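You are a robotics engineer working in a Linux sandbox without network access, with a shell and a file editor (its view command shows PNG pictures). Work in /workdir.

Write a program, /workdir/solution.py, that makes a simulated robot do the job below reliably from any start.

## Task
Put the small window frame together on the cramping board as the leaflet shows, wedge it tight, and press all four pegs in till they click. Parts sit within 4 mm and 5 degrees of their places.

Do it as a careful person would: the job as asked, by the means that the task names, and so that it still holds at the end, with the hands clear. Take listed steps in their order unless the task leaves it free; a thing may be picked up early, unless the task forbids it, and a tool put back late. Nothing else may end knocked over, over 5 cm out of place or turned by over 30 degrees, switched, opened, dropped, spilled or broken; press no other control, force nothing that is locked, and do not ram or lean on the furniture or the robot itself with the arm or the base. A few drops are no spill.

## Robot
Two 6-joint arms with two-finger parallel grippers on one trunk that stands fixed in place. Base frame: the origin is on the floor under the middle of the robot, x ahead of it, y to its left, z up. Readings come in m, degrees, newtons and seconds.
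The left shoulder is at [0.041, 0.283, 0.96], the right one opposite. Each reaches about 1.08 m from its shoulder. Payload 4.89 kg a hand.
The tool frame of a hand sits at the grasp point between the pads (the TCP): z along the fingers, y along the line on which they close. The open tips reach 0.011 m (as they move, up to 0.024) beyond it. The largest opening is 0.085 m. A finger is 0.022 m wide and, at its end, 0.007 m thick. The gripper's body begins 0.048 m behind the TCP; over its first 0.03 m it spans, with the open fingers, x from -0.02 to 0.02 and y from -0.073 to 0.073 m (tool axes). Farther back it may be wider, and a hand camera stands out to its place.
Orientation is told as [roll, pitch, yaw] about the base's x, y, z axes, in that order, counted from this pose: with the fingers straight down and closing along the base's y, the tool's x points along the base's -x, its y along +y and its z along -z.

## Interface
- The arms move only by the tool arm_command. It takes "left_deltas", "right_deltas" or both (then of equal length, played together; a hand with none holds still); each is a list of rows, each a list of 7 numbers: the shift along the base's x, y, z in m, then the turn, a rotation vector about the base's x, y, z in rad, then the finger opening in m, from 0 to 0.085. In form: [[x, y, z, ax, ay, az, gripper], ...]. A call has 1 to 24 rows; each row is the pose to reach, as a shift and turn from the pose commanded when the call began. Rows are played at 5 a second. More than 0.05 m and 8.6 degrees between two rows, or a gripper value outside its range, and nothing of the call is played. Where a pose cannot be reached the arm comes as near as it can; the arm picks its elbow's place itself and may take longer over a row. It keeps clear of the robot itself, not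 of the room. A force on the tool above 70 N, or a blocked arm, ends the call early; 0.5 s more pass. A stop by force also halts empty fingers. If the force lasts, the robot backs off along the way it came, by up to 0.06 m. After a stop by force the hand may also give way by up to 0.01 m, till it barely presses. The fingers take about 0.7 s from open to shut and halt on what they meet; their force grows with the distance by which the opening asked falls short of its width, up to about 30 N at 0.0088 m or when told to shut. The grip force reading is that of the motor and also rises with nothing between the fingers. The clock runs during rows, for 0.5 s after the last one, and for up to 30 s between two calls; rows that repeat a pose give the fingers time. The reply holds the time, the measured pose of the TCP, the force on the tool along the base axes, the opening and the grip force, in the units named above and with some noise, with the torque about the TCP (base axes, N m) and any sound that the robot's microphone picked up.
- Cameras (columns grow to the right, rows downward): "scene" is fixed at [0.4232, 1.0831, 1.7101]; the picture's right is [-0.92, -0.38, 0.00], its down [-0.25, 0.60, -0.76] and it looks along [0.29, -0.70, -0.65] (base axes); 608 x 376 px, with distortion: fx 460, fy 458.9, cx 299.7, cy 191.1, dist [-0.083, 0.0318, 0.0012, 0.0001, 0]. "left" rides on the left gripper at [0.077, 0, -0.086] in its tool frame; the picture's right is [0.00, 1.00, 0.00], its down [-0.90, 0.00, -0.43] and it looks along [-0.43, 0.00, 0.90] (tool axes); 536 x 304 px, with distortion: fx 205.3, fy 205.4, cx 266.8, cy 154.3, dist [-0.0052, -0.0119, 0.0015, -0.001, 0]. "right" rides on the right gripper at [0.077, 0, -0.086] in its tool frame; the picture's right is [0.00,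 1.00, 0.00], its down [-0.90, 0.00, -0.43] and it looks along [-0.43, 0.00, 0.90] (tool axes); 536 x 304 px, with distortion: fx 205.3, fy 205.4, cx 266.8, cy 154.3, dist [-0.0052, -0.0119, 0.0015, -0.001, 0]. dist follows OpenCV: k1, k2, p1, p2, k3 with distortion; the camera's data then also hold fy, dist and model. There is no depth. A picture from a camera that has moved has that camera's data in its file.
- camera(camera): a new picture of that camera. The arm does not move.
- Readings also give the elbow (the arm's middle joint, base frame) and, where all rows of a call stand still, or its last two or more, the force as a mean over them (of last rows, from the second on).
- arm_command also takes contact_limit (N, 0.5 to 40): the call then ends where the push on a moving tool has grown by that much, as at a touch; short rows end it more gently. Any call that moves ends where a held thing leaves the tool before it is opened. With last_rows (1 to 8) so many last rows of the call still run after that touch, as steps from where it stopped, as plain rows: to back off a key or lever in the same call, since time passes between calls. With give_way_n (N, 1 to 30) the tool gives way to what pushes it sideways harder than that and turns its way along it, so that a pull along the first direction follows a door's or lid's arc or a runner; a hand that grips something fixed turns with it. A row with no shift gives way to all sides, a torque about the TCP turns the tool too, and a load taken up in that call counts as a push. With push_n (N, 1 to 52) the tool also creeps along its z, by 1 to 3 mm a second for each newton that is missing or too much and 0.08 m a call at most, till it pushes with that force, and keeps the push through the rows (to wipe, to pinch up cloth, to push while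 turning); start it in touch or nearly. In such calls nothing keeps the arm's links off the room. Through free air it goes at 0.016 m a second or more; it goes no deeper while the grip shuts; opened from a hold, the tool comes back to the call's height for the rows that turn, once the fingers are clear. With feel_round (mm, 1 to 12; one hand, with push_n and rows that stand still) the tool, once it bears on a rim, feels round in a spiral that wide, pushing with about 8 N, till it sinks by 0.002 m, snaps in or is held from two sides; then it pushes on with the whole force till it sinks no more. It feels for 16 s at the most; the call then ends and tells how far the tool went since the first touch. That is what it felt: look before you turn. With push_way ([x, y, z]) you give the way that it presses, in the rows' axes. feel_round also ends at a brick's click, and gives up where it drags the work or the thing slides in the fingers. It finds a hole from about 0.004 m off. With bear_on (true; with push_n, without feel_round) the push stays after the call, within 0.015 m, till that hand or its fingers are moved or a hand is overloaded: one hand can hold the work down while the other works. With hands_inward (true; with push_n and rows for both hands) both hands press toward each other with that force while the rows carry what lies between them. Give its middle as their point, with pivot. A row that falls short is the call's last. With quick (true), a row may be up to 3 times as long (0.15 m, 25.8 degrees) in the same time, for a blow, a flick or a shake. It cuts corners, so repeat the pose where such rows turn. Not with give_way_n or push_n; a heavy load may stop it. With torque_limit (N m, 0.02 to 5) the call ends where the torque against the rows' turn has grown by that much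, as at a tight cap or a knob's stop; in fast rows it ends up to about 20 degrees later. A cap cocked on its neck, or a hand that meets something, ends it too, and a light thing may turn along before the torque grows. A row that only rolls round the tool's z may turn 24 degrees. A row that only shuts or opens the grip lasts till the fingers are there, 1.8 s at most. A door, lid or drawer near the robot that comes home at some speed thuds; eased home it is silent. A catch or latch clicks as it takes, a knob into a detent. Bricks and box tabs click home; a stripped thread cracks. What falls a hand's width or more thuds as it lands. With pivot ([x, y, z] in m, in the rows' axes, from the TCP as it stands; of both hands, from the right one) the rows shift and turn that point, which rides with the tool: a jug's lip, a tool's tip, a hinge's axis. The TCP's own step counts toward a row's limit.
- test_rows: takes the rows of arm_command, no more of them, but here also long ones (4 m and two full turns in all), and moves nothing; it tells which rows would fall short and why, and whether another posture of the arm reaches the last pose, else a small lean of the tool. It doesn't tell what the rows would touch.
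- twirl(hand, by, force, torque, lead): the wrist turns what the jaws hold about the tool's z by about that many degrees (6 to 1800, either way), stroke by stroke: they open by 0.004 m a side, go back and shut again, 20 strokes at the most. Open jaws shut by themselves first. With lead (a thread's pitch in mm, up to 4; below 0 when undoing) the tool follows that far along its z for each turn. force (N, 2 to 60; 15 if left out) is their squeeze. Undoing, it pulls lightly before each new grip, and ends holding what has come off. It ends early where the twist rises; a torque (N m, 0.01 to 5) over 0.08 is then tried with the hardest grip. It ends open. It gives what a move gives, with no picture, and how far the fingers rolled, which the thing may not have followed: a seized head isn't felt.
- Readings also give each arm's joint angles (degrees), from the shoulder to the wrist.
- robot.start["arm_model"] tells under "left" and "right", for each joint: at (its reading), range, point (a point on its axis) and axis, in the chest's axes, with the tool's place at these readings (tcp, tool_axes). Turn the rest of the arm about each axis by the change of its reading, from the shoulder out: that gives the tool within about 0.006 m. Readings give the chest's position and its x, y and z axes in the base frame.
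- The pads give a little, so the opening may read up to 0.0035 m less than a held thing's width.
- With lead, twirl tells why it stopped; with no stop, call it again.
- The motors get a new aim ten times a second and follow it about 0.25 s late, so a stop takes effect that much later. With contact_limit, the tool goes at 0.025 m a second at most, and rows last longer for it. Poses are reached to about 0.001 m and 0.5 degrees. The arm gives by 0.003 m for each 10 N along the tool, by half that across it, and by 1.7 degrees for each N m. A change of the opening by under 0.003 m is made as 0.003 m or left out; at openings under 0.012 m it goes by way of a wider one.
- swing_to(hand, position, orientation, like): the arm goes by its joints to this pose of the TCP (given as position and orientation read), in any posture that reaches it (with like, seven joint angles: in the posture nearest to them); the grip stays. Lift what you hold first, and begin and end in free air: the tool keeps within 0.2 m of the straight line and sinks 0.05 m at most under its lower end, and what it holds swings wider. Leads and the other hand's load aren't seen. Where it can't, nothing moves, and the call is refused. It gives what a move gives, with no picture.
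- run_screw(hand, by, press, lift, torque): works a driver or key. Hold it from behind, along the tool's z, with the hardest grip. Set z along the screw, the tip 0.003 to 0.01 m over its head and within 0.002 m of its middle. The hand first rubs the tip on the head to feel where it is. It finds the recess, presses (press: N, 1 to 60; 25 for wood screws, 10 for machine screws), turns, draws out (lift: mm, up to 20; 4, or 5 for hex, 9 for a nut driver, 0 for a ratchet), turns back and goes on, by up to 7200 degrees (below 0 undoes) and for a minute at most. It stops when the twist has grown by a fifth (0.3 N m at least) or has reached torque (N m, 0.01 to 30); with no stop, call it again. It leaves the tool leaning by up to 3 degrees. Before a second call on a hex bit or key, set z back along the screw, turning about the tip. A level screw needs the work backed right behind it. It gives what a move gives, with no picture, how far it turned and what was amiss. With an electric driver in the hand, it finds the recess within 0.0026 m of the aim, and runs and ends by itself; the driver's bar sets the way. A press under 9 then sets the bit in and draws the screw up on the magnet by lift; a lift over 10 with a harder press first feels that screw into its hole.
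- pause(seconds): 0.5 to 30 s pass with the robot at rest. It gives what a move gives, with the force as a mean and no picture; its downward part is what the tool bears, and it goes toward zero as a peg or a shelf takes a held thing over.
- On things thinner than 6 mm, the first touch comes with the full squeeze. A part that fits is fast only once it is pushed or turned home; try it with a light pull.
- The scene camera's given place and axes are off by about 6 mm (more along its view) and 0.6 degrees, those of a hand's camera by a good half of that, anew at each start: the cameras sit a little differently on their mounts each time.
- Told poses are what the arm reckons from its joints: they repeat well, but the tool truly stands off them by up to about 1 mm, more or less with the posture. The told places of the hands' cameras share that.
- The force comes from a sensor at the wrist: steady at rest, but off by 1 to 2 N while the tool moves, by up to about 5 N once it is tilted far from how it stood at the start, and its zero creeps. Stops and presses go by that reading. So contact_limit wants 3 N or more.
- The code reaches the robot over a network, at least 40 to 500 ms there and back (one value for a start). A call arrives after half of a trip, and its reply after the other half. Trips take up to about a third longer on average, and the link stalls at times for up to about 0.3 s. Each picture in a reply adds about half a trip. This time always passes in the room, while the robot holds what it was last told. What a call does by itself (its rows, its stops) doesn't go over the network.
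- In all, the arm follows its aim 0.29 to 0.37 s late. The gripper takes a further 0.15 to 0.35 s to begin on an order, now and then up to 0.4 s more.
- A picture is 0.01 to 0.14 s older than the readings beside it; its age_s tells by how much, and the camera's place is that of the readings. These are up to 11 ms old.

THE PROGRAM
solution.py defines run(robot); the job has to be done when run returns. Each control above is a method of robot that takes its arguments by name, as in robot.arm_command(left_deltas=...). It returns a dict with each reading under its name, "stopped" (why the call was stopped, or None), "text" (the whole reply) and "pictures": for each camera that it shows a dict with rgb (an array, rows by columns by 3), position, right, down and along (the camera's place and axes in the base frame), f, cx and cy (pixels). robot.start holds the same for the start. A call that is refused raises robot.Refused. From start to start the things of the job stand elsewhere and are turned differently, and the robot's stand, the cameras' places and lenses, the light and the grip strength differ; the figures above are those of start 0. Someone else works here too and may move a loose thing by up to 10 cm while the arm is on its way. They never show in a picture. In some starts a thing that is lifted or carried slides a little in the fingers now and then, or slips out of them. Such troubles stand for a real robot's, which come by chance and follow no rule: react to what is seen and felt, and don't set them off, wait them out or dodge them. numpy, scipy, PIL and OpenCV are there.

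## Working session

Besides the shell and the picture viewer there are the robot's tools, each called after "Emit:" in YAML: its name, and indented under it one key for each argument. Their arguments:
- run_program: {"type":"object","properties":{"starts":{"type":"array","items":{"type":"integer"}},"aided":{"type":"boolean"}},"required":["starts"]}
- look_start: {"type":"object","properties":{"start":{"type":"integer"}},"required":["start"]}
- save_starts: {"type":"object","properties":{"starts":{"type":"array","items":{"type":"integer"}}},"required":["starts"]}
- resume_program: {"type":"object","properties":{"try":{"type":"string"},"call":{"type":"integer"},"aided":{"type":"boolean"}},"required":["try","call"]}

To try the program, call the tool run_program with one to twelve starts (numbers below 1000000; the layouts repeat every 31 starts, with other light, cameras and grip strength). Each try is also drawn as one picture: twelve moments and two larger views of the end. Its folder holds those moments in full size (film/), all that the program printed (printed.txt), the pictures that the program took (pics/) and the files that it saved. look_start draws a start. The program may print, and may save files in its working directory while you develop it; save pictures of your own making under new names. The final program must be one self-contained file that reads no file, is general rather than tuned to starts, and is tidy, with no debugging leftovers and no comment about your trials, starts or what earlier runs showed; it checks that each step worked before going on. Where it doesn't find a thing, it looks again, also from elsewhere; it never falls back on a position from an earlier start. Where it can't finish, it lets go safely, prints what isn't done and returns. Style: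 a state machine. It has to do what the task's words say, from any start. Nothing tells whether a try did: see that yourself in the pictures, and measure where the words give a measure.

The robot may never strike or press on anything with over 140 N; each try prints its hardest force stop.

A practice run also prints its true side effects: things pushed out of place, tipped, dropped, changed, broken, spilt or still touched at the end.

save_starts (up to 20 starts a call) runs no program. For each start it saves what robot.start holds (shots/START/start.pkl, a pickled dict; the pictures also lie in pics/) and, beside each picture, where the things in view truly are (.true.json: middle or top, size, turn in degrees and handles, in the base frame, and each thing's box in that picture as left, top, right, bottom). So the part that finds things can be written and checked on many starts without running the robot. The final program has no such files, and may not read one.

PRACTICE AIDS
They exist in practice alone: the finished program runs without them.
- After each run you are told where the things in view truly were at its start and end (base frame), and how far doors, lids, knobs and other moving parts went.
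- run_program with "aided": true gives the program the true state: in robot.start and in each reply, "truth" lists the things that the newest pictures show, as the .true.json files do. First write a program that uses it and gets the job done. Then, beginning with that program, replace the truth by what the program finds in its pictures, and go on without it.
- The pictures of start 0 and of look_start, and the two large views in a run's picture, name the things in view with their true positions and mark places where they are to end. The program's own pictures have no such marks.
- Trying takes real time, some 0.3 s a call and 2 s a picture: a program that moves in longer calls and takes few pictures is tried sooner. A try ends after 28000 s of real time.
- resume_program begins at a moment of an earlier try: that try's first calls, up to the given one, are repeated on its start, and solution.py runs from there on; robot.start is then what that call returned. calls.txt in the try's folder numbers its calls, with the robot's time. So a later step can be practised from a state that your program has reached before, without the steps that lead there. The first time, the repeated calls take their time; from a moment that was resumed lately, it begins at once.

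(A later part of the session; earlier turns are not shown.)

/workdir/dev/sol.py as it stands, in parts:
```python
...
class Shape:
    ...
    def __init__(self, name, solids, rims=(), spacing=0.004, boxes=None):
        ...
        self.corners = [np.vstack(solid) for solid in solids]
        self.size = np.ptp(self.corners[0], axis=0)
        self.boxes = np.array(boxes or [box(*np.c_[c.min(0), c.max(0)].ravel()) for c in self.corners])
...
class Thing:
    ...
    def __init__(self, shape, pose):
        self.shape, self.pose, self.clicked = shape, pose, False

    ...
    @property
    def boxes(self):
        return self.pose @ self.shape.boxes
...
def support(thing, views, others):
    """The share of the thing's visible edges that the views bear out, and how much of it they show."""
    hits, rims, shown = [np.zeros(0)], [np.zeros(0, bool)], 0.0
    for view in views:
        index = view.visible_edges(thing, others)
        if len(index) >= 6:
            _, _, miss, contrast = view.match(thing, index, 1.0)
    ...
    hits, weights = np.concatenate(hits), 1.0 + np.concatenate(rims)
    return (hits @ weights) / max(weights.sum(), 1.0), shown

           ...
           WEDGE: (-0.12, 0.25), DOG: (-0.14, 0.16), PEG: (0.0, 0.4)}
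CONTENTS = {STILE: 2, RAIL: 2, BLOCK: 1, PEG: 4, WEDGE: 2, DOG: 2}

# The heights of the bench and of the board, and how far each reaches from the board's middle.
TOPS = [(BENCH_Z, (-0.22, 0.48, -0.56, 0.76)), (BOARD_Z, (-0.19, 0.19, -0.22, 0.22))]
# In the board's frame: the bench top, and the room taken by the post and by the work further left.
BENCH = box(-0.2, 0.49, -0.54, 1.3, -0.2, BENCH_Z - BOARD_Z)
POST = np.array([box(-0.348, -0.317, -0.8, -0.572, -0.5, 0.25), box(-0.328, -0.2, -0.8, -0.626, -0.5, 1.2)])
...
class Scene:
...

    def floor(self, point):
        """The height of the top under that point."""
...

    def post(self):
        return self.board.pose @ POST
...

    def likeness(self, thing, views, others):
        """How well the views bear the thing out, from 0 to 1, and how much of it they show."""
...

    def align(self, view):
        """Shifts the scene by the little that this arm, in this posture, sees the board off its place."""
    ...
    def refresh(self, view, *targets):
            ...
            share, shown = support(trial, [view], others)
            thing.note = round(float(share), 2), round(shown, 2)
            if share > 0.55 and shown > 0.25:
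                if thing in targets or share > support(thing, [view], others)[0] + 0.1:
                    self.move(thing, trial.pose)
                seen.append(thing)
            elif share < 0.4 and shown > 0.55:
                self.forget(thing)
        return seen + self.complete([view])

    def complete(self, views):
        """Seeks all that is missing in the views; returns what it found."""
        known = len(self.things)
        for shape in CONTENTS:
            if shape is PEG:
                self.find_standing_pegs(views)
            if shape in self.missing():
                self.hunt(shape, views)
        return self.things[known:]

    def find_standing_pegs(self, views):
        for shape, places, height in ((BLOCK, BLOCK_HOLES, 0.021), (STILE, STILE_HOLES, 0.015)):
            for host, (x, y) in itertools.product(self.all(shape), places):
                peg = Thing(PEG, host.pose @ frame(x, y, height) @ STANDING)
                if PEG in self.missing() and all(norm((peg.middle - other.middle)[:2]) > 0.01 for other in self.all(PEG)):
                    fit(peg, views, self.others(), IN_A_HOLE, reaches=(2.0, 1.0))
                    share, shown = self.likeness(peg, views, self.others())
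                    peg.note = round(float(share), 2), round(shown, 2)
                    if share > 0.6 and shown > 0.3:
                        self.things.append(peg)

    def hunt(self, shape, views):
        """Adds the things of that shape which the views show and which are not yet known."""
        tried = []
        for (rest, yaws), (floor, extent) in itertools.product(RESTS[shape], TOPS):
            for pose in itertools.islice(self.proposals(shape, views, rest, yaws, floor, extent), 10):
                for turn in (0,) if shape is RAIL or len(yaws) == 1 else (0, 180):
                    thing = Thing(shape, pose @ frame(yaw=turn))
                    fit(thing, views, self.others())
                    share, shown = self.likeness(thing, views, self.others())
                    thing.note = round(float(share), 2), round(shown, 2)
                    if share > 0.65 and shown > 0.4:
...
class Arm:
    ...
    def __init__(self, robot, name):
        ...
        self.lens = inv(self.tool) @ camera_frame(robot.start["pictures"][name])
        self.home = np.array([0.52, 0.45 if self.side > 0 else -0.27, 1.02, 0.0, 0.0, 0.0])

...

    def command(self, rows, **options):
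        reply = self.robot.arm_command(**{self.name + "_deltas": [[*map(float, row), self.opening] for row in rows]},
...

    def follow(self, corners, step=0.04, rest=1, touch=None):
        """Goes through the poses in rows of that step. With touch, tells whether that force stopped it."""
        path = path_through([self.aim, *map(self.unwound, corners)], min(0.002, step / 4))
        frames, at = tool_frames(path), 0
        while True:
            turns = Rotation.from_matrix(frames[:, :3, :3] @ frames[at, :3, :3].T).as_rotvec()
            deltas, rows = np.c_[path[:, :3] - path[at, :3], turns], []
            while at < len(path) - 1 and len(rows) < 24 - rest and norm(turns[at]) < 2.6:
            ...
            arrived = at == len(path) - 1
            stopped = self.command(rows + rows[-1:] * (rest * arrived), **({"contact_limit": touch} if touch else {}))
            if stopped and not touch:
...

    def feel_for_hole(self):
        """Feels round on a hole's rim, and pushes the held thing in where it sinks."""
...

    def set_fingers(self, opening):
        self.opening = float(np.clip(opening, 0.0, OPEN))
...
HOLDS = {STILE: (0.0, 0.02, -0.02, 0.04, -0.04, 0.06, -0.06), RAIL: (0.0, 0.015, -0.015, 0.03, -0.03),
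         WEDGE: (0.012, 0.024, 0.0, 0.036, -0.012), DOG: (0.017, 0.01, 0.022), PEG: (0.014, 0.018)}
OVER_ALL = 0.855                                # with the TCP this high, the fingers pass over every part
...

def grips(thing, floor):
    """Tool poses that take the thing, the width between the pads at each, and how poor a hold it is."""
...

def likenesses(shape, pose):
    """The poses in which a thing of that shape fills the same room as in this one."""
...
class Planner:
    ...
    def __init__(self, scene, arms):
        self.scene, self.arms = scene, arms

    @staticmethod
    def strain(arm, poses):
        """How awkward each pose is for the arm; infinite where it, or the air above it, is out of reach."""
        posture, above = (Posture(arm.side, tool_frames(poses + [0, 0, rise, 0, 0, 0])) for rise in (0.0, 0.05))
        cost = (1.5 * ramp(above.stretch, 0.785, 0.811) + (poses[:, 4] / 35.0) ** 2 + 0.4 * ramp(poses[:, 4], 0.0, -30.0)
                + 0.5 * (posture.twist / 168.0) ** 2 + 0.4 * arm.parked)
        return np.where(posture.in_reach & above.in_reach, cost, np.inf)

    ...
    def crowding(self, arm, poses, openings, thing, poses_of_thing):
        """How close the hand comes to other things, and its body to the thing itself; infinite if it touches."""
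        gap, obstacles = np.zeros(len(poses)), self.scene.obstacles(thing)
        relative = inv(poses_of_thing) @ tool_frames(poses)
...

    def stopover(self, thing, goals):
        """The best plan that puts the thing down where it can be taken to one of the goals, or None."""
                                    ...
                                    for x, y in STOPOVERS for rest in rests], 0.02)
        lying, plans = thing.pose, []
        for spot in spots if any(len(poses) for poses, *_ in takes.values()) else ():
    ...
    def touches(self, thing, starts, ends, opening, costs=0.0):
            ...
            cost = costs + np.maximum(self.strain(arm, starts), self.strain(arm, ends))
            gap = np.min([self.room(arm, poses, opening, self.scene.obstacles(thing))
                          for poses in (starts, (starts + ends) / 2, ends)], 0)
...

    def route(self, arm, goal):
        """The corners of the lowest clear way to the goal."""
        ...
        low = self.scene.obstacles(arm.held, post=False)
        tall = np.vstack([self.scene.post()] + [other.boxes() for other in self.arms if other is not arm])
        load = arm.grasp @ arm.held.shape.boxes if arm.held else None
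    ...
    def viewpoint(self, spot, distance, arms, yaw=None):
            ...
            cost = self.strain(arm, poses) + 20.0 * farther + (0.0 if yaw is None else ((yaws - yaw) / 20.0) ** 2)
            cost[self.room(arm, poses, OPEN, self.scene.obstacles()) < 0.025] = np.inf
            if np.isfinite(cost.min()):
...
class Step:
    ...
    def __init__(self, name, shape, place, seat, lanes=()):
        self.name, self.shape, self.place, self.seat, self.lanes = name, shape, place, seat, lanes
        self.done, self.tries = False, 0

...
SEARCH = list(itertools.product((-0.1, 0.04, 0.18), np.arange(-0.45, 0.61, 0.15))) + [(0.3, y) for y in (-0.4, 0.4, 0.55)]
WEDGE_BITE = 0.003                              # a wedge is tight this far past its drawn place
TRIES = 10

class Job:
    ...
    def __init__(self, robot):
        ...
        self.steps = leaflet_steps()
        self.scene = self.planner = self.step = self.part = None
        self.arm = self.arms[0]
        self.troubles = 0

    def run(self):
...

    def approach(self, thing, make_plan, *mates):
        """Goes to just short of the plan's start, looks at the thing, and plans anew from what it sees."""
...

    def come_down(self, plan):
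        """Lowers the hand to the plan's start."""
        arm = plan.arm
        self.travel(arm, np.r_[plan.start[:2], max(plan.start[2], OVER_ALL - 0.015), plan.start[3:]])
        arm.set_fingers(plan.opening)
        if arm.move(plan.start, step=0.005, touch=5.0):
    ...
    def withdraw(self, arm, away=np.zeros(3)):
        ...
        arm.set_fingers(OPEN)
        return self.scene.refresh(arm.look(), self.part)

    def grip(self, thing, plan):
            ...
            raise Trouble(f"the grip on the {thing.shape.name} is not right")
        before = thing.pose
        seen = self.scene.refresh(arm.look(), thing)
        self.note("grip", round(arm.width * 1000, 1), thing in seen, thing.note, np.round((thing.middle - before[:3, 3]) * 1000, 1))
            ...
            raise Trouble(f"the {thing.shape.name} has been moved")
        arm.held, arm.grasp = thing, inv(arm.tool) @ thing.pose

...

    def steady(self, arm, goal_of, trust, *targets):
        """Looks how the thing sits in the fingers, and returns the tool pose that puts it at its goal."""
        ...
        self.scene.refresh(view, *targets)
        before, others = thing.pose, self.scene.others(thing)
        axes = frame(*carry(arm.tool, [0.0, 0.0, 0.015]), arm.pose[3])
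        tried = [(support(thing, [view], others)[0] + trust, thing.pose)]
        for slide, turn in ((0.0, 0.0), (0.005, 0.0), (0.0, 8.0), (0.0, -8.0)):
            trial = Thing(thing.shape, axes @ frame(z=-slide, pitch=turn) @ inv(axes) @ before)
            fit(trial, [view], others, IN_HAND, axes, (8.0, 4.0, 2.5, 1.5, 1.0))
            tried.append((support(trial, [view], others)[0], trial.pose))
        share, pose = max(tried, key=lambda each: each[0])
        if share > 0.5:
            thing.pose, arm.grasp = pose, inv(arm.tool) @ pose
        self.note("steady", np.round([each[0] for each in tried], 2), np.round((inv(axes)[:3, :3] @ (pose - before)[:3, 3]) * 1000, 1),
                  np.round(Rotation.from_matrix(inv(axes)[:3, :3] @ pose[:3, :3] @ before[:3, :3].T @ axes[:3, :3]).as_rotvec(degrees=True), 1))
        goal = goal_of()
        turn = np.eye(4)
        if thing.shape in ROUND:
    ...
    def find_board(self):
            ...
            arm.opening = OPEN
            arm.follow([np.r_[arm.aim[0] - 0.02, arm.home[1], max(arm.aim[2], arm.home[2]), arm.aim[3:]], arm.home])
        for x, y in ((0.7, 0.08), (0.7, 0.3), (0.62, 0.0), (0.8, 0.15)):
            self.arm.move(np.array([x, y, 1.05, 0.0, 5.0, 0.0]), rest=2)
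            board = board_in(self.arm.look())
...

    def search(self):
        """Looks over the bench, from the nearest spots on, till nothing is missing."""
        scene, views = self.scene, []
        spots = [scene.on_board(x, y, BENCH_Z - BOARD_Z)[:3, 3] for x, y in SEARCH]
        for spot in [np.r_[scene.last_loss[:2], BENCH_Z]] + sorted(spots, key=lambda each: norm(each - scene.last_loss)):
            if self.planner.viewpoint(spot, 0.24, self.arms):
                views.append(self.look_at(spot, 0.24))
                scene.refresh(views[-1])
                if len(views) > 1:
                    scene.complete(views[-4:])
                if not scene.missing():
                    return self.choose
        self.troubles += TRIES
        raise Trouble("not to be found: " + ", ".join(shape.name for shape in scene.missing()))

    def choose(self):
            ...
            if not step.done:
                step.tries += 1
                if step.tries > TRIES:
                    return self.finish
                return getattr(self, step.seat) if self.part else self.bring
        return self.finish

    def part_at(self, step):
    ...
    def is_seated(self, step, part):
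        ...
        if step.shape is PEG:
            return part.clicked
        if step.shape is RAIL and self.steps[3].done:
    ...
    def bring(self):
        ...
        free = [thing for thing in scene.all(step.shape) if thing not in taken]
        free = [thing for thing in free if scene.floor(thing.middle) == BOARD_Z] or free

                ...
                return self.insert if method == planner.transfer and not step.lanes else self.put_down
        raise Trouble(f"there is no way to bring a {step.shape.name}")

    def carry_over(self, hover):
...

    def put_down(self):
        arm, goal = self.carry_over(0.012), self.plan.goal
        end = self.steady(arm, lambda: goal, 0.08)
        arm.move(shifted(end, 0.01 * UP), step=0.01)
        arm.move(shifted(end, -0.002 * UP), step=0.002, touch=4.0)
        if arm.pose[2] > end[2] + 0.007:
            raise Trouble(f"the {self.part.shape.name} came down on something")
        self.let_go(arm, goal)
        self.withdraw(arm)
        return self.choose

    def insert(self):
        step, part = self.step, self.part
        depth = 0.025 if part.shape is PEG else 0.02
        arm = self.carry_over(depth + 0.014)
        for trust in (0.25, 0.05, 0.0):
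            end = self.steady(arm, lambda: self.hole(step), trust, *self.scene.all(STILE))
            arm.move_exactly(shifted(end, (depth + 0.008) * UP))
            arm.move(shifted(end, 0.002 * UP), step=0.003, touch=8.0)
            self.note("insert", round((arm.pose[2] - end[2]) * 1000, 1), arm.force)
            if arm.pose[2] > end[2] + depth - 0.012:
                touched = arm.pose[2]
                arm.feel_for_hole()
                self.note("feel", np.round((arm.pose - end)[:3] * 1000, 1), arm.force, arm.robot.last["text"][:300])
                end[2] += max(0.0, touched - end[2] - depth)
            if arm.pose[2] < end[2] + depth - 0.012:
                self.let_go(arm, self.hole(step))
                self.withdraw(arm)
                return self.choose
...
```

```bash
cd /workdir; cat > /tmp/e.py <<'E'
import sys; sys.path.insert(0,'/workdir/dev')
from ed import F
f=F(40)
f.r('''        self.settle()

    def settle''','''        slope = norm(np.dstack([cv2.Sobel(self.tone, cv2.CV_32F, *way) / 8 for way in ((1, 0), (0, 1))]), axis=2)
        slope /= cv2.blur(self.tone[..., 0], (7, 7)) + 25.0
        self.grain = cv2.medianBlur(np.uint8(np.minimum(1500 * slope, 255)), 41) / np.float32(1500) + 0.002
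        self.settle()

    def settle''')
f.between('''        profile = sum(sample(self.tone''','''

def solve(''','''        left, middle, right = (sample(self.tone, line + aside * along[:, None]) for aside in (-1.0, 0.0, 1.0))
        profile = (left + middle + right) / 3
        light = profile[..., 0].mean(1, keepdims=True) + 25.0
        slope, aslant = norm(profile[:, 2:] - profile[:, :-2], axis=2) / light, norm(left - right, axis=2)[:, 2:-2] / (2 * light)
        before, here, after = slope[:, :-2], slope[:, 1:-1], slope[:, 2:]
        peaks = (here >= before) & (here > after) & (sample(self.free, line[:, 2:-2]) > 0)
        misses = steps[2:-2] + 0.25 * (before - after) / np.minimum(before + after - 2 * here, -1e-6)
        clarity = (peaks * np.minimum(ramp(here, 0.01, 0.03), ramp(here / sample(self.grain, pixels[:, None]), 1.2, 2.4))
                   * ramp(aslant / (here + 1e-6), 0.9, 0.45))
        merit = (clarity + 0.1) * peaks * np.minimum(here, 0.12) * np.exp(-0.5 * (misses / reach) ** 2)
        best = np.arange(len(index)), merit.argmax(1)
        miss = np.where(peaks[best], misses[best], 0.0)
        return normals, (normals * pixels).sum(1) + miss, miss, clarity[best]
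''')
f.r('its normal, place, miss and contrast','its normal, place, miss and clarity')
f.r('''            _, _, miss, contrast = view.match(thing, index, 1.0)
            hits.append(contrast * ramp(abs(miss), 1.6, 0.8))''','''            _, _, miss, clarity = view.match(thing, index, 1.0)
            hits.append(clarity * ramp(abs(miss), 1.8, 1.0))''')
f.w()
E
python /tmp/e.py; python dev/build.py --lib; cd dev; cat > t_sup.py <<'E'
from cases import *
V,C=cases()
def s(c):
    _,_,miss,cl=c['view'].match(c['thing'],c['index'],1.0); w=1.0+c['thing'].shape.is_rim[c['index']]
    return (cl*ramp(abs(miss),1.8,1.0))@w/w.sum()
report(C,[s(c) for c in C])
for k in sorted({c['kind'] for c in C}): print(k,np.round(np.percentile([c['shown'] for c in C if c['kind']==k and c['label']!='hunt'] or [0],[10,50,90,100]),2))
ims=[]
for c in [c for c in C if c['kind']=='dog' and c['label']=='true']:
    im=zoom(c['view'],[c['thing']],c['view'].project(c['thing'].middle[None])[0],40,4).copy(); cv2.putText(im,f"{s(c):.2f} sh{c['shown']:.2f}",(2,14),0,.5,(0,255,255),1); ims.append(im)
sheet(ims,5)
E
python t_sup.py; cat t_cal.py
```

```text
== 
dog        n=  5 true 0.39 0.41 0.49 0.68 | stale   4 0.27 0.33 0.35 0.35 | empty   0                     | hunt 914 0.20 0.33 0.50 0.55
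dog^       n=105 true 0.55 0.64 0.74 0.83 | stale  56 0.06 0.22 0.38 0.46 | empty  70 0.10 0.16 0.20 0.23 | hunt 972 0.11 0.21 0.36 0.53
peg        n=  0 true                     | stale   0                     | empty   0                     | hunt 822 0.28 0.43 0.65 0.93
peg block  n= 85 true 0.84 0.88 0.92 0.96 | stale  80 0.14 0.22 0.56 0.92 | empty   0                     | hunt   0                    
peg^       n=231 true 0.68 0.80 0.86 0.91 | stale   0                     | empty 128 0.16 0.24 0.32 0.32 | hunt   0                    
rail       n=148 true 0.80 0.83 0.87 0.93 | stale 173 0.09 0.18 0.32 0.40 | empty   0                     | hunt 355 0.20 0.28 0.42 0.48
stile      n=199 true 0.78 0.83 0.92 0.97 | stale 214 0.13 0.27 0.57 0.65 | empty   0                     | hunt   0                    
wedge      n=102 true 0.71 0.80 0.91 0.95 | stale  85 0.12 0.32 0.60 0.67 | empty   0                     | hunt 538 0.31 0.45 0.68 0.84
round: misordered 0.08%
dog [0.49 0.58 0.93 0.93]
dog^ [0.36 0.47 0.72 0.76]
peg [0. 0. 0. 0.]
peg block [0.39 0.69 0.99 1.  ]
peg^ [0.39 0.47 0.53 0.59]
rail [0.35 0.54 0.87 0.92]
stile [0.35 0.58 0.85 1.  ]
wedge [0.42 0.91 1.   1.  ]
from ds import *
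for run in RUNS:
    log=load(run); hands,vs=views(log); s=start_of(run); B=board(s)
    n0=len(vs)-14
    t=time.time(); bs=[board_in(v) for v in vs[:n0]]
    print(s,[None if b is None else (np.round((b.middle-B[:3,3])[:2]*1000,1).tolist(),round(float(heading(b.pose[:3,0])),1),round(float(b.share),2)) for b in bs],round(time.time()-t,2),end=' | ')
    b=[b for b in bs if b][0]
    for h,own in(('left',vs[n0:n0+4]),('right',vs[n0+7:n0+11])):
        calibrate(hands[h],own,b,[])
        print(np.round((b.middle-B[:3,3])[:2]*1000,1),round(float(heading(b.pose[:3,0])),2),round(support(b,own,[])[0],2),end=' | ')
    print()
```

View /tmp/m.png

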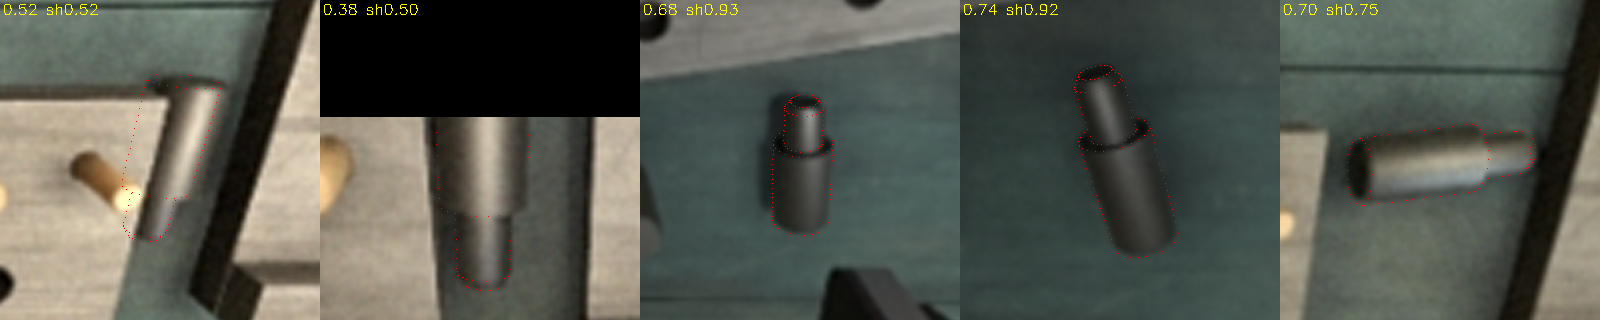

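```bash
cd /workdir; cat > /tmp/e.py <<'E'
import sys; sys.path.insert(0,'/workdir/dev')
from ed import F
f=F(20)
f.r("self.shape, self.pose, self.clicked = shape, pose, False","self.shape, self.pose = shape, pose")
f.r("        self.size = np.ptp(self.corners[0], axis=0)","        self.size = np.ptp(np.vstack(self.corners), axis=0)")
f.w()
f=F(40)
f.r('''    return (hits @ weights) / max(weights.sum(), 1.0), shown''','''    return (hits @ weights) / max(weights.sum(), 1.0) / (0.8 if thing.shape is DOG else 1.0), shown''')
f.r('''and how much of it they show."""
    hits''','''and how much of it they show.

    The dull steel of a dog never stands out all round, so less is asked of it.
    """
    hits''')
f.w()
f=F(50)
f.between('''# The heights of the bench and of the board''','''BENCH = box''','''# The heights at which things come to lie: on the bench, on the board and on the frame.
LEVELS = (BENCH_Z, BOARD_Z, BOARD_Z + 0.029)
# In the board's frame: the part of the bench that is in reach, the bench top, the post and the work further left.
REACH = np.array([[-0.2, -0.56], [0.48, 0.76]])
''')
f.between('''    def floor(self, point):''','''    def post(self)''','''    def is_over_board(self, point):
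        return (abs(carry(inv(self.board.pose), point)[:2]) < BOARD.size[:2] / 2).all()

    def floor(self, point):
        """The height of the highest top under that point."""
        boxes = np.vstack([thing.boxes for thing in self.others()])
        tops = boxes[:, 2, 3] + abs(boxes[:, 2, :3]).sum(1)
        local = np.linalg.solve(boxes[:, :3, :3], (point - boxes[:, :3, 3])[..., None] * [[1.0], [1.0], [0.0]])
        return tops[(abs(local).max((1, 2)) < 1.0) & (tops < point[2])].max(initial=BENCH_Z)

''')
f.between('''    def likeness(self''','''    def align''','''    def likeness(self, thing, views):
        """How well the views bear out a thing that is not yet known; at least two of them have to show it."""
        others, (low, high) = self.others(), REDNESS[thing.shape]
        shares, shown = np.array([support(thing, [view], others) for view in views]).T
        colours = [(view.colour_of(carry(thing.pose, thing.shape.inside), others), view.hand.grey) for view in views]
        redness = [colour[0] - grey for colour, grey in colours if colour is not None]
        if ((shares > 0.4) & (shown > 0.2)).sum() < 2 or shown.max() < 0.33 or redness and not low < np.median(redness) < high:
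            return 0.0
        return np.average(shares, weights=shown)

''')
f.between('''            thing.note = round(float(share), 2), round(shown, 2)
            if share > 0.55''',None,'''            thing.note = round(float(share), 2), round(shown, 2)
            if share > 0.55 and shown > 0.2:
                if thing in targets or share > support(thing, [view], others)[0] + 0.1:
                    self.move(thing, trial.pose)
                seen.append(thing)
            elif share < 0.35 and shown > (0.33 if thing.upright else 0.5):
                self.forget(thing)
        return seen

    def complete(self, views, spot=None):
        """Seeks all that is missing: on the whole bench, or round that spot and on top of other things too."""
        region, levels = REACH + self.board.middle[:2], LEVELS[:1]
        if spot is not None:
            region, levels = np.clip(spot[:2] + [[-0.22], [0.22]], *region), LEVELS
            views = [view for view in views if norm((view.eye - spot)[:2]) < 0.35]
        for shape in CONTENTS if len(views) > 1 else ():
            if shape in self.missing():
                self.admit(self.standing(shape, views))
            if shape in self.missing():
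                self.admit(self.lying(shape, views, region, levels))

    def admit(self, candidates):
        for share, thing in sorted(candidates, key=lambda each: -each[0]):
            thing.note = round(float(share), 2)
            rivals = self.all(thing.shape) if self.host(thing) else self.others()
            if share > 0.62 and thing.shape in self.missing() and not any(overlap(thing, other) for other in rivals):
                self.things.append(thing)

    def standing(self, shape, views):
        """A thing of that shape in each hole that takes one, with its likeness."""
        for guest, host_shape, places, height in SOCKETS:
            for host, (x, y) in itertools.product(self.others(), places):
                if guest is shape and host.shape is host_shape:
                    thing = Thing(shape, host.pose @ frame(x, y, height) @ STANDING)
                    fit(thing, views, self.others(), IN_A_HOLE, reaches=(2.0, 1.0))
                    yield self.likeness(thing, views), thing

    def lying(self, shape, views, region, levels):
        """Things of that shape wherever the views hint at one, with their likeness."""
        for (rest, yaws), floor in itertools.product(RESTS[shape], levels):
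            for pose in itertools.islice(self.proposals(shape, views, rest, yaws, floor, region), 12):
                for turn in (0,) if shape is RAIL or len(yaws) == 1 else (0, 180):
                    thing = Thing(shape, pose @ frame(yaw=turn))
                    fit(thing, views, self.others())
                    yield self.likeness(thing, views), thing

    def proposals(self, shape, views, rest, yaws, floor, region):
        """Free places at which the views show the shape's outline, the likeliest first."""
        outline, tangents = outline_from_above(shape, rest)
        points = lattice(*region.T.ravel(), floor + np.median(outline[:, 2]))
        maps = [view.level_map(points, self.others()) for view in views]
        fused = np.float32(sum(layers * weight for layers, weight in maps) / (1.0 + sum(weight for _, weight in maps)))
        scores = np.array([sum(cv2.filter2D(fused[..., i], -1, kernel)
                               for i, kernel in enumerate(edge_filters(outline, tangents, yaw))) for yaw in yaws])
        redness = cv2.GaussianBlur(fused[..., 2], (0, 0), 1.0)
        best = scores.max(0) * ramp(redness, REDNESS[shape][0] - 0.08, REDNESS[shape][0])
        peaks = np.argwhere((best > 0.1) & (best == cv2.dilate(best, np.ones((7, 7)))))
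        for row, column in sorted(peaks, key=lambda cell: -best[tuple(cell)]):
            x, y, _ = points[row, column]
            top = self.floor(np.array([x, y, floor + 0.01]))
            thing = Thing(shape, frame(x, y, top, yaws[scores[:, row, column].argmax()]) @ rest)
            if top > floor - 0.01 and not any(overlap(thing, other) for other in self.others()):
                yield thing.pose


''')
f.r('''CONTENTS = {''','''# The holes in which a thing may stand: its shape, what they are in, their places, and the height of its middle.
SOCKETS = [(PEG, BLOCK, BLOCK_HOLES, 0.021), (PEG, STILE, STILE_HOLES, 0.015), (DOG, BOARD, DOG_HOLES, 0.01)]
CONTENTS = {''')
f.w()
f=F(60)
f.r("self.home = np.array([0.52, 0.45 if self.side > 0 else -0.27, 1.02, 0.0, 0.0, 0.0])","self.home = np.array([0.41, 0.45 if self.side > 0 else -0.37, 0.96, 0.0, 0.0, 0.0])")
f.between('''    def boxes(self):''','''    def command''','''    def boxes(self, pose):
        tool = tool_frames(pose)
        return np.vstack([tool @ gripper_boxes(OPEN), Posture(self.side, tool[None]).boxes()[0]])

''')
f.r('''    def follow(self, corners, step=0.04, rest=1, touch=None):''','''    def follow(self, corners, step=0.04, rest=1, touch=None, **options):''')
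f.r('''        frames, at = tool_frames(path), 0
''','''        frames, at = tool_frames(path), 0
        if touch:
            options["contact_limit"] = touch
''')
f.r('''(rest * arrived), **({"contact_limit": touch} if touch else {}))''','''(rest * arrived), **options)''')
f.between('''    def feel_for_hole''','''    def set_fingers''','''    def stroke(self, shift, force):
        """Moves level by the shift while bearing down with that force."""
        self.shift(shift, step=0.004, push_n=force, push_way=[0.0, 0.0, -1.0])
        self.aim = self.pose

''')
f.w()

f=F(70)
f.r("PEG: (0.014, 0.018)}","PEG: (0.014, 0.018, 0.021, 0.0)}")
f.r("DOG: (0.017, 0.01, 0.022)","DOG: (0.017, 0.01, 0.022, 0.0)")
f.between('''def grips(''','''def likenesses''','''def holds(thing):
    """Rows of: the point of the thing between the pads, the hand's yaw, the width, and how poor a hold it is."""
    shape, rows = thing.shape, []
    length, across, _ = shape.size
    yaws = np.arange(-180.0, 180.0, 15.0) if thing.upright else heading(thing.axis) + np.array([0.0, 180.0])
    for rank, along in enumerate(HOLDS[shape]):
        width = 0.02 + 0.16 * (along + PAD) if shape is WEDGE else across
        rows += [(*thing.middle + along * thing.axis, yaw, width, 0.3 * rank) for yaw in yaws]
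    if shape in ROUND and abs(thing.axis[2]) < 0.1:
        rows += [(*thing.middle + aside * np.cross(UP, thing.axis), yaw + 90.0, length, 1.0 + 150.0 * abs(aside))
                 for aside in (0.0, 0.004, -0.004, 0.007, -0.007) for yaw in yaws]
    return np.array(rows)


def grips(thing, floor):
    """Tool poses that take the thing, the width between the pads at each, and how poor a grip it is."""
    rows, rounded = holds(thing), thing.shape in ROUND
    extras = [0.0] if thing.upright else [0.0, 0.004] if rounded else [0.0, 0.005, 0.01, 0.014, 0.017]
    row, tilt, extra = combinations(np.arange(len(rows)), TILTS, extras)
    point, (yaw, width, cost) = rows[row, :3], rows[row, 3:].T
    to_tip = PAD_POINT * np.cos(np.radians(tilt))
    to_corner = to_tip + PAD * abs(np.sin(np.radians(tilt)))
    lowest = np.minimum(point[:, 2] - to_corner + extra, np.inf)
    rise = np.maximum(0.0, floor + (0.002 if rounded else 0.005) + to_corner - point[:, 2]) + extra
    poses = np.c_[point + rise[:, None] * UP, yaw, tilt, np.zeros(len(yaw))]
    poses[:, :3] -= tool_frames(poses)[:, :3, 2] * (tip_reach(width) - PAD_POINT)[:, None]
    if rounded:
        bite = to_corner - rise
        cost, keep = cost + 100.0 * extra, bite > 0.0025
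    else:
        bite = thing.shape.size[2] / 2 - rise + to_tip
        cost, keep = cost + 3.0 * ramp(bite, 0.018, 0.005) ** 2, bite > 0.0055
    return poses[keep], width[keep], cost[keep]


'''.replace("    lowest = np.minimum(point[:, 2] - to_corner + extra, np.inf)\n",""))
f.r('''        self.scene, self.arms = scene, arms

    @staticmethod
    def strain(arm, poses):''','''        self.scene, self.arms = scene, arms
        self.tried = []

    def obstacles(self, arm, thing=None):
        """All that this arm has to keep clear of while it works on the thing."""
        return np.vstack([self.scene.obstacles(thing)] + [other.boxes(other.home) for other in self.arms if other is not arm])

    def strain(self, arm, poses):''')
f.r('''        """How awkward each pose is for the arm; infinite where it, or the air above it, is out of reach."""''','''        """How awkward each pose is, or how like one that has failed; infinite if it or the air above is out of reach."""''')
f.r('''        return np.where(posture.in_reach & above''','''        for pose in self.tried:
            cost += 1.0 * ((norm(poses[:, :3] - pose[:3], axis=1) < 0.006) & (abs(wrap(poses[:, 3:] - pose[3:])).max(1) < 8.0))
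        return np.where(posture.in_reach & above''')
f.r("np.zeros(len(poses)), self.scene.obstacles(thing)","np.zeros(len(poses)), self.obstacles(arm, thing)")
f.r("self.room(arm, poses, opening, self.scene.obstacles(thing))","self.room(arm, poses, opening, self.obstacles(arm, thing))")
f.r("self.room(arm, poses, OPEN, self.scene.obstacles())","self.room(arm, poses, OPEN, self.obstacles(arm))")
f.r("[other.boxes() for other","[other.boxes(other.pose) for other")
f.between('''    def stopover(''','''        lying, plans = thing.pose, []''','''    def free_spots(self, thing, rest):
        """The poses in which the thing, turned as in that rest, can be put on a free spot of the bench."""
        height = rest[2, 3] - Thing(thing.shape, rest).corners[:, 2].min() + BENCH_Z - BOARD_Z
        rest = frame(*-rest[:3, 3]) @ rest
        return self.vacant(thing, [self.scene.on_board(x, y, height, yaw) @ rest
                                   for x, y in STOPOVERS for yaw in np.arange(0.0, 360.0, 45.0)], 0.02)

    def set_down(self, arm):
        """The best plan that puts what the arm holds on a free spot, or None."""
        spots = np.reshape(self.free_spots(arm.held, arm.held.pose), (-1, 4, 4))
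        ends = tool_poses(spots @ inv(arm.grasp))
        costs = self.strain(arm, ends) + self.crowding(arm, ends, np.full(len(ends), arm.width + 0.008), arm.held, spots)
        return cheapest(Plan(cost, arm, arm.aim, end, goal=spot) for cost, end, spot in zip(costs, ends, spots) if cost < np.inf)

    def stopover(self, thing, goals):
        """The best plan that puts the thing down where it can be taken to one of the goals, or None."""
        takes = {arm: self.takes(arm, thing) for arm in self.arms}
        stands = thing.shape is DOG and thing.axis[2] > 0.99
        spots = self.free_spots(thing, STANDING)[::8] if stands else self.free_spots(thing, np.eye(4))
''')
f.r('''    def route(''','''    def drag(self, thing):
        """A plan that draws the thing along under the fingertips, to where it is easier to take, or None."""
        lying, floor, plans = thing.pose, self.scene.floor(thing.middle), []
        top = thing.middle + thing.shape.size[2] / 2 * UP
        for way in (frame(yaw=yaw)[:3, 0] for yaw in heading(thing.axis) + np.arange(0.0, 360.0, 30.0)):
            for distance in (0.015, 0.03, 0.06, 0.09):
                swept = [frame(*(share * distance * way)) @ lying for share in (0.25, 0.5, 0.75, 1.0)]
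                plan = self.press(thing, top, distance * way)
                if not plan or len(self.vacant(thing, swept, 0.0003)) < len(swept) or self.scene.floor(swept[-1][:3, 3]) < floor - 0.003:
                    break
                thing.pose, plan.goal = swept[-1], swept[-1]
                hemmed = 20.0 - 200.0 * clearance(frame(z=0.03) @ thing.boxes, self.scene.obstacles(thing))
                plan.cost += 20.0 * distance + min(self.takes(arm, thing)[-1].min(initial=hemmed) for arm in self.arms)
                thing.pose = lying
                plans.append(plan)
        return cheapest(plans)

    def route(''')
f.w()

f=F(80)
f.r("self.done, self.tries = False, 0","self.done, self.clicked, self.tries = False, False, 0")
f.r("WEDGE_BITE = 0.003                              #","WEDGE_BITE = 0.0023                             #")
f.r("TRIES = 10","TRIES = 14")
f.between('''    def approach(''','''    def come_down''','''    def measure(self, arm, thing, *mates):
        """Looks at the thing, if need be also from elsewhere; forgets it and says so if it is not to be seen."""
        scene = self.scene
        for yaw in (None, -50.0, 50.0):
            view = arm.look() if yaw is None else self.look_at(thing.middle, 0.2, yaw=yaw)
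            if thing in scene.refresh(view, thing, scene.host(thing), *mates):
                return True
            if thing not in scene.things:
                return False
        scene.forget(thing)
        return False

    def approach(self, thing, make_plan, *mates):
        """Goes to just short of the plan's start, looks at the thing, and plans anew from what it sees."""
        plan = make_plan()
        for attempt in range(3):
            if not plan:
                break
            axis = tool_frames(plan.start)[:3, 2]
            lookout = shifted(plan.start, -axis * max(0.05, (plan.start[2] - OVER_ALL) / axis[2]))
            self.travel(plan.arm, lookout, OPEN, rest=2)
            if not self.measure(plan.arm, thing, *mates):
                raise Trouble(f"the {thing.shape.name} is not where it was")
            before, plan = plan, make_plan()
            if plan and plan.arm is before.arm and (attempt or norm(plan.start[:3] - before.start[:3]) < 0.02):
                return plan
        raise Trouble(f"there is no way to get at the {thing.shape.name}")

''')
f.r('''        arm = plan.arm
        self.travel(arm, np.r_[plan.start[:2]''','''        arm = plan.arm
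        self.planner.tried.append(plan.start)
        self.travel(arm, np.r_[plan.start[:2]''')
f.r("        return self.scene.refresh(arm.look(), self.part)\n","        self.measure(arm, self.part)\n")
f.between('''        before = thing.pose
        seen = self.scene.refresh''','''        arm.held, arm.grasp = thing''','''        view = arm.look()
        self.scene.refresh(view, thing)
        share, shown = support(thing, [view], self.scene.others(thing))
        self.note("grip", round(arm.width * 1000, 1), round(share, 2), round(shown, 2))
        if thing not in self.scene.things or shown > 0.18 and share < 0.45:
            raise Trouble(f"the {thing.shape.name} has been moved")
''')
f.between('''    def steady(''','''        before, others = thing.pose''','''    def steady(self, arm, view):
        """Finds out from the view whether the held thing has slid in the fingers."""
        thing = arm.held
''')
f.r("[view], others)[0] + trust, thing.pose)]","[view], others)[0] + 0.1, thing.pose)]")
f.r("((0.0, 0.0), (0.005, 0.0), (0.0, 8.0), (0.0, -8.0))","itertools.product((0.0, 0.004, 0.008, 0.012), (0.0, 7.0, -7.0))")
f.r("tried.append((support(trial, [view], others)[0], trial.pose))","tried.append((support(trial, [view], others)[0] - 0.004 * abs(turn), trial.pose))")
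f.r("if share > 0.5:\n            thing.pose, arm.grasp","if share > 0.6:\n            thing.pose, arm.grasp")
f.r('np.round([each[0] for each in tried], 2)','round(tried[0][0], 2), round(share, 2)')
f.r('''        goal = goal_of()
        turn = np.eye(4)''','''
    def delivery(self, arm, goal):
        """The tool pose that puts the held thing at the goal."""
        thing, turn = arm.held, np.eye(4)''')
f.r('''            arm.follow([np.r_[arm.aim[0] - 0.02, arm.home[1], max(arm.aim[2], arm.home[2]), arm.aim[3:]], arm.home])''','''            arm.follow([np.r_[arm.home[0], arm.aim[1], max(arm.aim[2], arm.home[2]), arm.aim[3:]], arm.home])''')
f.r('''            self.arm.move(np.array([x, y, 1.05, 0.0, 5.0, 0.0]), rest=2)''','''            self.arm.follow([np.r_[self.arm.aim[:2], 1.05, 0.0, 5.0, 0.0], np.array([x, y, 1.05, 0.0, 5.0, 0.0])], rest=2)''')
f.between('''    def search(''','''        self.troubles += TRIES''','''    def search(self):
        """Looks over the bench, from where a thing was last seen outwards, till nothing is missing."""
        scene, views = self.scene, []
        loss = np.r_[scene.last_loss[:2], BOARD_Z]
        spots = sorted((scene.on_board(x, y)[:3, 3] for x, y in SEARCH), key=lambda spot: norm(spot - loss))
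        for spot, yaws in [(loss, (-70.0, 0.0, 70.0))] + [(spot, (None,)) for spot in spots]:
            if self.planner.viewpoint(spot, 0.21, self.arms):
                for yaw in yaws:
                    views.append(self.look_at(spot, 0.21, yaw=yaw))
                    scene.refresh(views[-1])
                scene.complete(views, spot)
                if not scene.missing():
                    return self.choose
''')
f.r('''                step.tries += 1
''','''                if not step.tries:
                    self.planner.tried = []
                step.tries += 1
''')
f.r('''                return getattr(self, step.seat) if self.part else self.bring
        return self.finish
''','''                self.inspected = False
                return getattr(self, step.seat) if self.part else self.bring
        return self.finish if self.inspected else self.inspect
''')
f.r("        self.troubles = 0\n","        self.troubles, self.inspected = 0, False\n")
f.r("return part.clicked","return step.clicked")
f.r("if scene.floor(thing.middle) == BOARD_Z] or free","if scene.is_over_board(thing.middle)] or free")
f.r('''        raise Trouble(f"there is no way to bring a {step.shape.name}")
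''','''        self.part = min(free, key=lambda thing: norm(thing.middle - scene.board.middle))
        return self.drag

    def drag(self):
        """Draws a part that can't be taken where it lies to a better place."""
        plan = self.approach(self.part, lambda: self.planner.drag(self.part))
        self.note("drag", plan.arm.name, np.round(plan.start, 3), np.round(plan.end, 3))
        self.come_down(plan)
        if not plan.arm.shift(-0.016 * UP, step=0.002, touch=3.0):
            raise Trouble(f"the {self.part.shape.name} is not under the fingers")
        plan.arm.stroke(np.r_[(plan.end - plan.start)[:2], 0.0], 5.0)
        self.part.pose = plan.goal
        self.withdraw(plan.arm)
        return self.choose
''')
f.between('''    def put_down(''','''    def square_up''','''    def put_down(self):
        arm, goal = self.carry_over(0.018), self.plan.goal
        view = arm.look()
        self.scene.refresh(view)
        self.steady(arm, view)
        end = self.delivery(arm, goal)
        arm.move(shifted(end, 0.016 * UP), step=0.01)
        arm.move(shifted(end, -0.002 * UP), step=0.002, touch=4.0)
        self.note("down", round((arm.pose[2] - end[2]) * 1000, 1))
        if arm.pose[2] > end[2] + 0.014:
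            raise Trouble(f"the {self.part.shape.name} came down on something")
        self.let_go(arm, goal)
        self.withdraw(arm)
        return self.choose

    def insert(self):
        """Lowers a dog or peg into its hole, and feels to either side for the hole if it meets the rim."""
        step, part = self.step, self.part
        depth = 0.025 if part.shape is PEG else 0.02
        arm = self.carry_over(depth + 0.014)
        clicks = arm.clicks
        for attempt, aside in enumerate((0.0, 0.003, -0.003) * 2):
            if not aside:
                view = arm.look()
                self.scene.refresh(view, *self.scene.all(STILE))
                if attempt:
                    self.steady(arm, view)
            end = self.delivery(arm, self.hole(step))
            end = shifted(end, aside * np.cross(arm.tool[:3, 1], UP))
            arm.move_exactly(shifted(end, (depth + 0.014) * UP))
            arm.move(shifted(end, 0.002 * UP), step=0.002, touch=5.0)
            self.note("insert", aside, round((arm.pose[2] - end[2]) * 1000, 1), arm.force)
            if arm.pose[2] < end[2] + depth - 0.007:
                step.clicked = arm.clicks > clicks
                self.let_go(arm, self.hole(step))
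                self.withdraw(arm)
                return self.choose
            arm.move(shifted(end, (depth + 0.014) * UP), step=0.005, rest=2)
        raise Trouble(f"the {part.shape.name} did not go into its hole")

''')
f.r('''            if wedge not in seen or left < 0.0005 or arm.shift(left * board.pose[:3, 1], step=0.001, rest=2, touch=10.0):
                break
            wedge.pose = frame(*left * board.pose[:3, 1]) @ wedge.pose''','''            onward = max(0.8 * left, 0.0006) * board.pose[:3, 1]
            if wedge not in seen or left < 0.0004 or arm.shift(onward, step=0.001, rest=2, touch=10.0):
                break
            wedge.pose = frame(*onward) @ wedge.pose''')
f.r("for _ in range(4):\n            seen","for _ in range(5):\n            seen")
f.r('''        part.clicked, part.pose = arm.clicks > clicks, self.hole(self.step)
''','''        self.step.clicked, part.pose = arm.clicks > clicks, self.hole(self.step)
''')
f.between('''    def recover(''','''    def finish''','''    def inspect(self):
        """Measures all the parts once more."""
        for y in (0.08, -0.08):
            self.scene.refresh(self.look_at(self.scene.on_board(-0.02, y, 0.03)[:3, 3], 0.2, yaw=0.0), *self.scene.things)
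        self.inspected = True
        return self.choose

    def recover(self):
        """Gets the hand empty and clear, and looks at the part that gave trouble."""
        arm = self.arm
        if arm.held and arm.width > arm.opening + 0.003:
            self.plan = None if self.plan.start is self.retreat else self.planner.set_down(arm)
            if self.plan:
                self.retreat = self.plan.start
                return self.put_down
        self.empty(arm)
        if not self.scene.things:
            return self.survey
        if self.part in self.scene.things and self.planner.viewpoint(self.part.middle, 0.2, self.arms):
            self.look_at(self.part.middle, 0.2)
            self.measure(self.arm, self.part)
        return self.choose

    def empty(self, arm):
        """Lowers what the hand still holds, opens the fingers and lifts them clear."""
        thing, arm.held = arm.held, None
        if arm.width > arm.opening + 0.003:
            if thing:
                arm.shift(-0.1 * UP, step=0.004, touch=4.0)
            arm.set_fingers(arm.width + 0.008)
        if thing in self.scene.things:
            self.scene.forget(thing)
        self.rise(arm)

''')
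f.r("self.scene = self.planner = self.step = self.part = None","self.scene = self.planner = self.step = self.part = self.plan = self.retreat = None")
f.r('''                if self.planner and not arm.parked:
''','''                if self.planner and not arm.parked:
                    self.empty(arm)
''')
f.w()
E
python /tmp/e.py && python dev/build.py --lib && cat > dev/t_hunt.py <<'E'
from ds import *
runs=[r for r in RUNS if len(sys.argv)<2 or str(start_of(r)) in sys.argv[1:]]
for run in runs:
    sc,vs,tr,log=prepared(run); s=start_of(run)
    B=board(s); lf=leaflet_in(vs,sc.board); sc.things.append(lf); t=time.time(); sc.complete(vs)
    print('start',s,np.round((sc.board.middle-B[:3,3])[:2]*1000,1),f'{time.time()-t:.0f}s','missing',[m.name for m in sc.missing()],' '.join(f"{th.shape.name[0]}{th.note}"+('' if errs(th,tr) is None or abs(errs(th,tr)).max()<3 else str(np.round(errs(th,tr)))) for th in sc.things[1:]))
    for i,v in enumerate(vs):
        keep=[(t,t.pose) for t in sc.things]; bp=sc.board.pose
        for th in sc.things: th.note=None
        seen=sc.refresh(v)
        bad=[(t.shape.name,t.note) for t,p in keep if t not in sc.things]+[(t.shape.name,t.note,np.round((t.middle-p[:3,3])*1000)) for t,p in keep if norm(t.middle-p[:3,3])>.004]
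        if bad: print('   view',i,bad)
        sc.things=[t for t,p in keep]; sc.board.pose=bp
        for t,p in keep: t.pose=p
E
cd dev; export OMP_NUM_THREADS=1; (python t_hunt.py 13 2 1 16 17 18 & python t_hunt.py 23 24 27 29 4 7; wait)
```

```text
/workdir/dev/sol.py:449: RuntimeWarning: divide by zero encountered in divide
  clarity = (peaks * np.minimum(ramp(here, 0.01, 0.03), ramp(here / sample(self.grain, pixels[:, None]), 1.2, 2.4))
/workdir/dev/sol.py:449: RuntimeWarning: invalid value encountered in divide
  clarity = (peaks * np.minimum(ramp(here, 0.01, 0.03), ramp(here / sample(self.grain, pixels[:, None]), 1.2, 2.4))
Traceback (most recent call last):
  File "/workdir/dev/t_hunt.py", line 5, in <module>
    B=board(s); lf=leaflet_in(vs,sc.board); sc.things.append(lf); t=time.time(); sc.complete(vs)
                                                                                 ~~~~~~~~~~~^^^^
  File "/workdir/dev/sol.py", line 725, in complete
    self.admit(self.lying(shape, views, region, levels))
    ~~~~~~~~~~^^^^^^^^^^^^^^^^^^^^^^^^^^^^^^^^^^^^^^^^^^
  File "/workdir/dev/sol.py", line 728, in admit
    for share, thing in sorted(candidates, key=lambda each: -each[0]):
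                        ~~~~~~^^^^^^^^^^^^^^^^^^^^^^^^^^^^^^^^^^^^^^^
  File "/workdir/dev/sol.py", line 750, in lying
    yield self.likeness(thing, views), thing
          ~~~~~~~~~~~~~^^^^^^^^^^^^^^
  File "/workdir/dev/sol.py", line 680, in likeness
    shares, shown = np.array([support(thing, [view], others) for view in views]).T
                              ~~~~~~~^^^^^^^^^^^^^^^^^^^^^^^
  File "/workdir/dev/sol.py", line 494, in support
    index = view.visible_edges(thing, others)
  File "/workdir/dev/sol.py", line 432, in visible_edges
    return index[self.shows(carry(thing.pose, thing.shape.points[index]), [thing, *others])]
                 ~~~~~~~~~~^^^^^^^^^^^^^^^^^^^^^^^^^^^^^^^^^^^^^^^^^^^^^^^^^^^^^^^^^^^^^^^^
  File "/workdir/dev/sol.py", line 403, in shows
    shown = sample(self.free, self.project(points)[None])[0] > 0
            ~~~~~~^^^^^^^^^^^^^^^^^^^^^^^^^^^^^^^^^^^^^^^
  File "/workdir/dev/sol.py", line 358, in sample
    return cv2.remap(image, pixels[..., 0], pixels[..., 1], cv2.INTER_LINEAR)
           ~~~~~~~~~^^^^^^^^^^^^^^^^^^^^^^^^^^^^^^^^^^^^^^^^^^^^^^^^^^^^^^^^^
cv2.error: OpenCV(4.12.0) /io/opencv/modules/imgproc/src/imgwarp.cpp:1703: error: (-215:Assertion failed) !_map1.empty() in function 'remap'

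/workdir/dev/sol.py:449: RuntimeWarning: divide by zero encountered in divide
  clarity = (peaks * np.minimum(ramp(here, 0.01, 0.03), ramp(here / sample(self.grain, pixels[:, None]), 1.2, 2.4))
/workdir/dev/sol.py:449: RuntimeWarning: invalid value encountered in divide
  clarity = (peaks * np.minimum(ramp(here, 0.01, 0.03), ramp(here / sample(self.grain, pixels[:, None]), 1.2, 2.4))
Traceback (most recent call last):
  File "/workdir/dev/t_hunt.py", line 5, in <module>
    B=board(s); lf=leaflet_in(vs,sc.board); sc.things.append(lf); t=time.time(); sc.complete(vs)
                                                                                 ~~~~~~~~~~~^^^^
  File "/workdir/dev/sol.py", line 725, in complete
    self.admit(self.lying(shape, views, region, levels))
    ~~~~~~~~~~^^^^^^^^^^^^^^^^^^^^^^^^^^^^^^^^^^^^^^^^^^
  File "/workdir/dev/sol.py", line 728, in admit
    for share, thing in sorted(candidates, key=lambda each: -each[0]):
                        ~~~~~~^^^^^^^^^^^^^^^^^^^^^^^^^^^^^^^^^^^^^^^
  File "/workdir/dev/sol.py", line 750, in lying
    yield self.likeness(thing, views), thing
          ~~~~~~~~~~~~~^^^^^^^^^^^^^^
  File "/workdir/dev/sol.py", line 680, in likeness
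    shares, shown = np.array([support(thing, [view], others) for view in views]).T
                              ~~~~~~~^^^^^^^^^^^^^^^^^^^^^^^
  File "/workdir/dev/sol.py", line 494, in support
    index = view.visible_edges(thing, others)
  File "/workdir/dev/sol.py", line 432, in visible_edges
    return index[self.shows(carry(thing.pose, thing.shape.points[index]), [thing, *others])]
                 ~~~~~~~~~~^^^^^^^^^^^^^^^^^^^^^^^^^^^^^^^^^^^^^^^^^^^^^^^^^^^^^^^^^^^^^^^^
  File "/workdir/dev/sol.py", line 403, in shows
    shown = sample(self.free, self.project(points)[None])[0] > 0
            ~~~~~~^^^^^^^^^^^^^^^^^^^^^^^^^^^^^^^^^^^^^^^
  File "/workdir/dev/sol.py", line 358, in sample
    return cv2.remap(image, pixels[..., 0], pixels[..., 1], cv2.INTER_LINEAR)
           ~~~~~~~~~^^^^^^^^^^^^^^^^^^^^^^^^^^^^^^^^^^^^^^^^^^^^^^^^^^^^^^^^^
cv2.error: OpenCV(4.12.0) /io/opencv/modules/imgproc/src/imgwarp.cpp:1703: error: (-215:Assertion failed) !_map1.empty() in function 'remap'
```

```bash
cd /workdir; cat > /tmp/e.py <<'E'
import sys; sys.path.insert(0,'/workdir/dev')
from ed import F
f=F(40)
f.r(" / np.float32(1500) + 0.002"," / np.float32(1500)")
f.r('''        clarity = (peaks * np.minimum(ramp(here, 0.01, 0.03), ramp(here / sample(self.grain, pixels[:, None]), 1.2, 2.4))
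                   * ramp(aslant / (here + 1e-6), 0.9, 0.45))''','''        grain = sample(self.grain, pixels[:, None]) + 0.002
        clarity = peaks * np.minimum(ramp(here, 0.01, 0.03), ramp(here / grain, 1.2, 2.4)) * ramp(aslant / (here + 1e-6), 0.9, 0.45)''')
f.r('''        shown = sample(self.free, self.project(points)[None])[0] > 0
''','''        shown = sample(self.free, self.project(points)[None])[0] > 0 if len(points) else np.zeros(0, bool)
''')
f.w()
E
python /tmp/e.py && python dev/build.py --lib; cd dev; export OMP_NUM_THREADS=1; (python t_hunt.py 13 2 1 16 17 18 2>&1 | tail -20 & python t_hunt.py 23 24 27 29 4 7 2>&1 | tail -20; wait)
```

```text
start 23 [ 0.1 -0.7] 14s missing ['wedge'] s0.9 s0.9 r0.93 r0.88 p0.94 p0.94 p0.91 p0.87 p0.86 w0.9 d1.15 d1.1
start 24 [ 0.7 -0. ] 14s missing [] s0.9 s0.9 r0.88 r0.86 p0.91 p0.88 p0.87 p0.85 p0.83 w0.93 w0.91 d1.01 d0.97
start 27 [0.9 0.4] 16s missing [] s0.97 s0.92 r0.86 r0.83 p0.9 p0.91 p0.86 p0.84 p0.8 w0.89 w0.86 d1.09 d1.04
start 29 [ 0.7 -1.1] 15s missing [] s0.95 s0.92 r0.91 r0.87 p0.91 p0.89 p0.89 p0.87 p0.84 w0.92 w0.8 d1.07 d0.88
start 4 [-1.1  1. ] 14s missing [] s0.97 s0.94 r0.91 r0.9 p0.9 p0.92 p0.89 p0.86 p0.86 w0.95 w0.89 d1.16 d0.97
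start 7 [0.2 0.9] 14s missing ['wedge'] s0.97 s0.88 r0.85 r0.85 p0.94 p0.89 p0.86 p0.85 p0.85 w0.88 d1.15 d0.89
start 13 [0.  0.8] 15s missing [] s0.87 s0.78 r0.85 r0.81 p0.87 p0.77 p0.77 p0.73 p0.72 w0.91 w0.86 d1.03 d1.0
start 2 [0.7 0.4] 14s missing ['dog'] s0.95 s0.93 r0.91 r0.9 p0.92 p0.93 p0.91 p0.89 p0.84 w0.92 w0.85 d1.07
start 1 [0.1 0.2] 15s missing ['wedge', 'dog'] s0.95 s0.87 r0.89 r0.87 p0.92 p0.92 p0.9 p0.84 p0.84 w0.92 d1.06
start 16 [ 0.2 -0. ] 15s missing [] s0.9 s0.89 r0.89 r0.88 p0.95 p0.95 p0.94 p0.9 p0.88 w0.95 w0.85 d1.13 d0.73
start 17 [0.7 0.2] 14s missing [] s0.97 s0.9 r0.94 r0.92 p0.94 p0.91 p0.88 p0.86 p0.85 w0.93 w0.89 d1.12 d1.04
start 18 [ 1.2 -0.3] 14s missing [] s0.93 s0.88 r0.91 r0.89 p0.89 p0.85 p0.84 p0.82 p0.8 w0.89 w0.86 d1.08 d0.75
```

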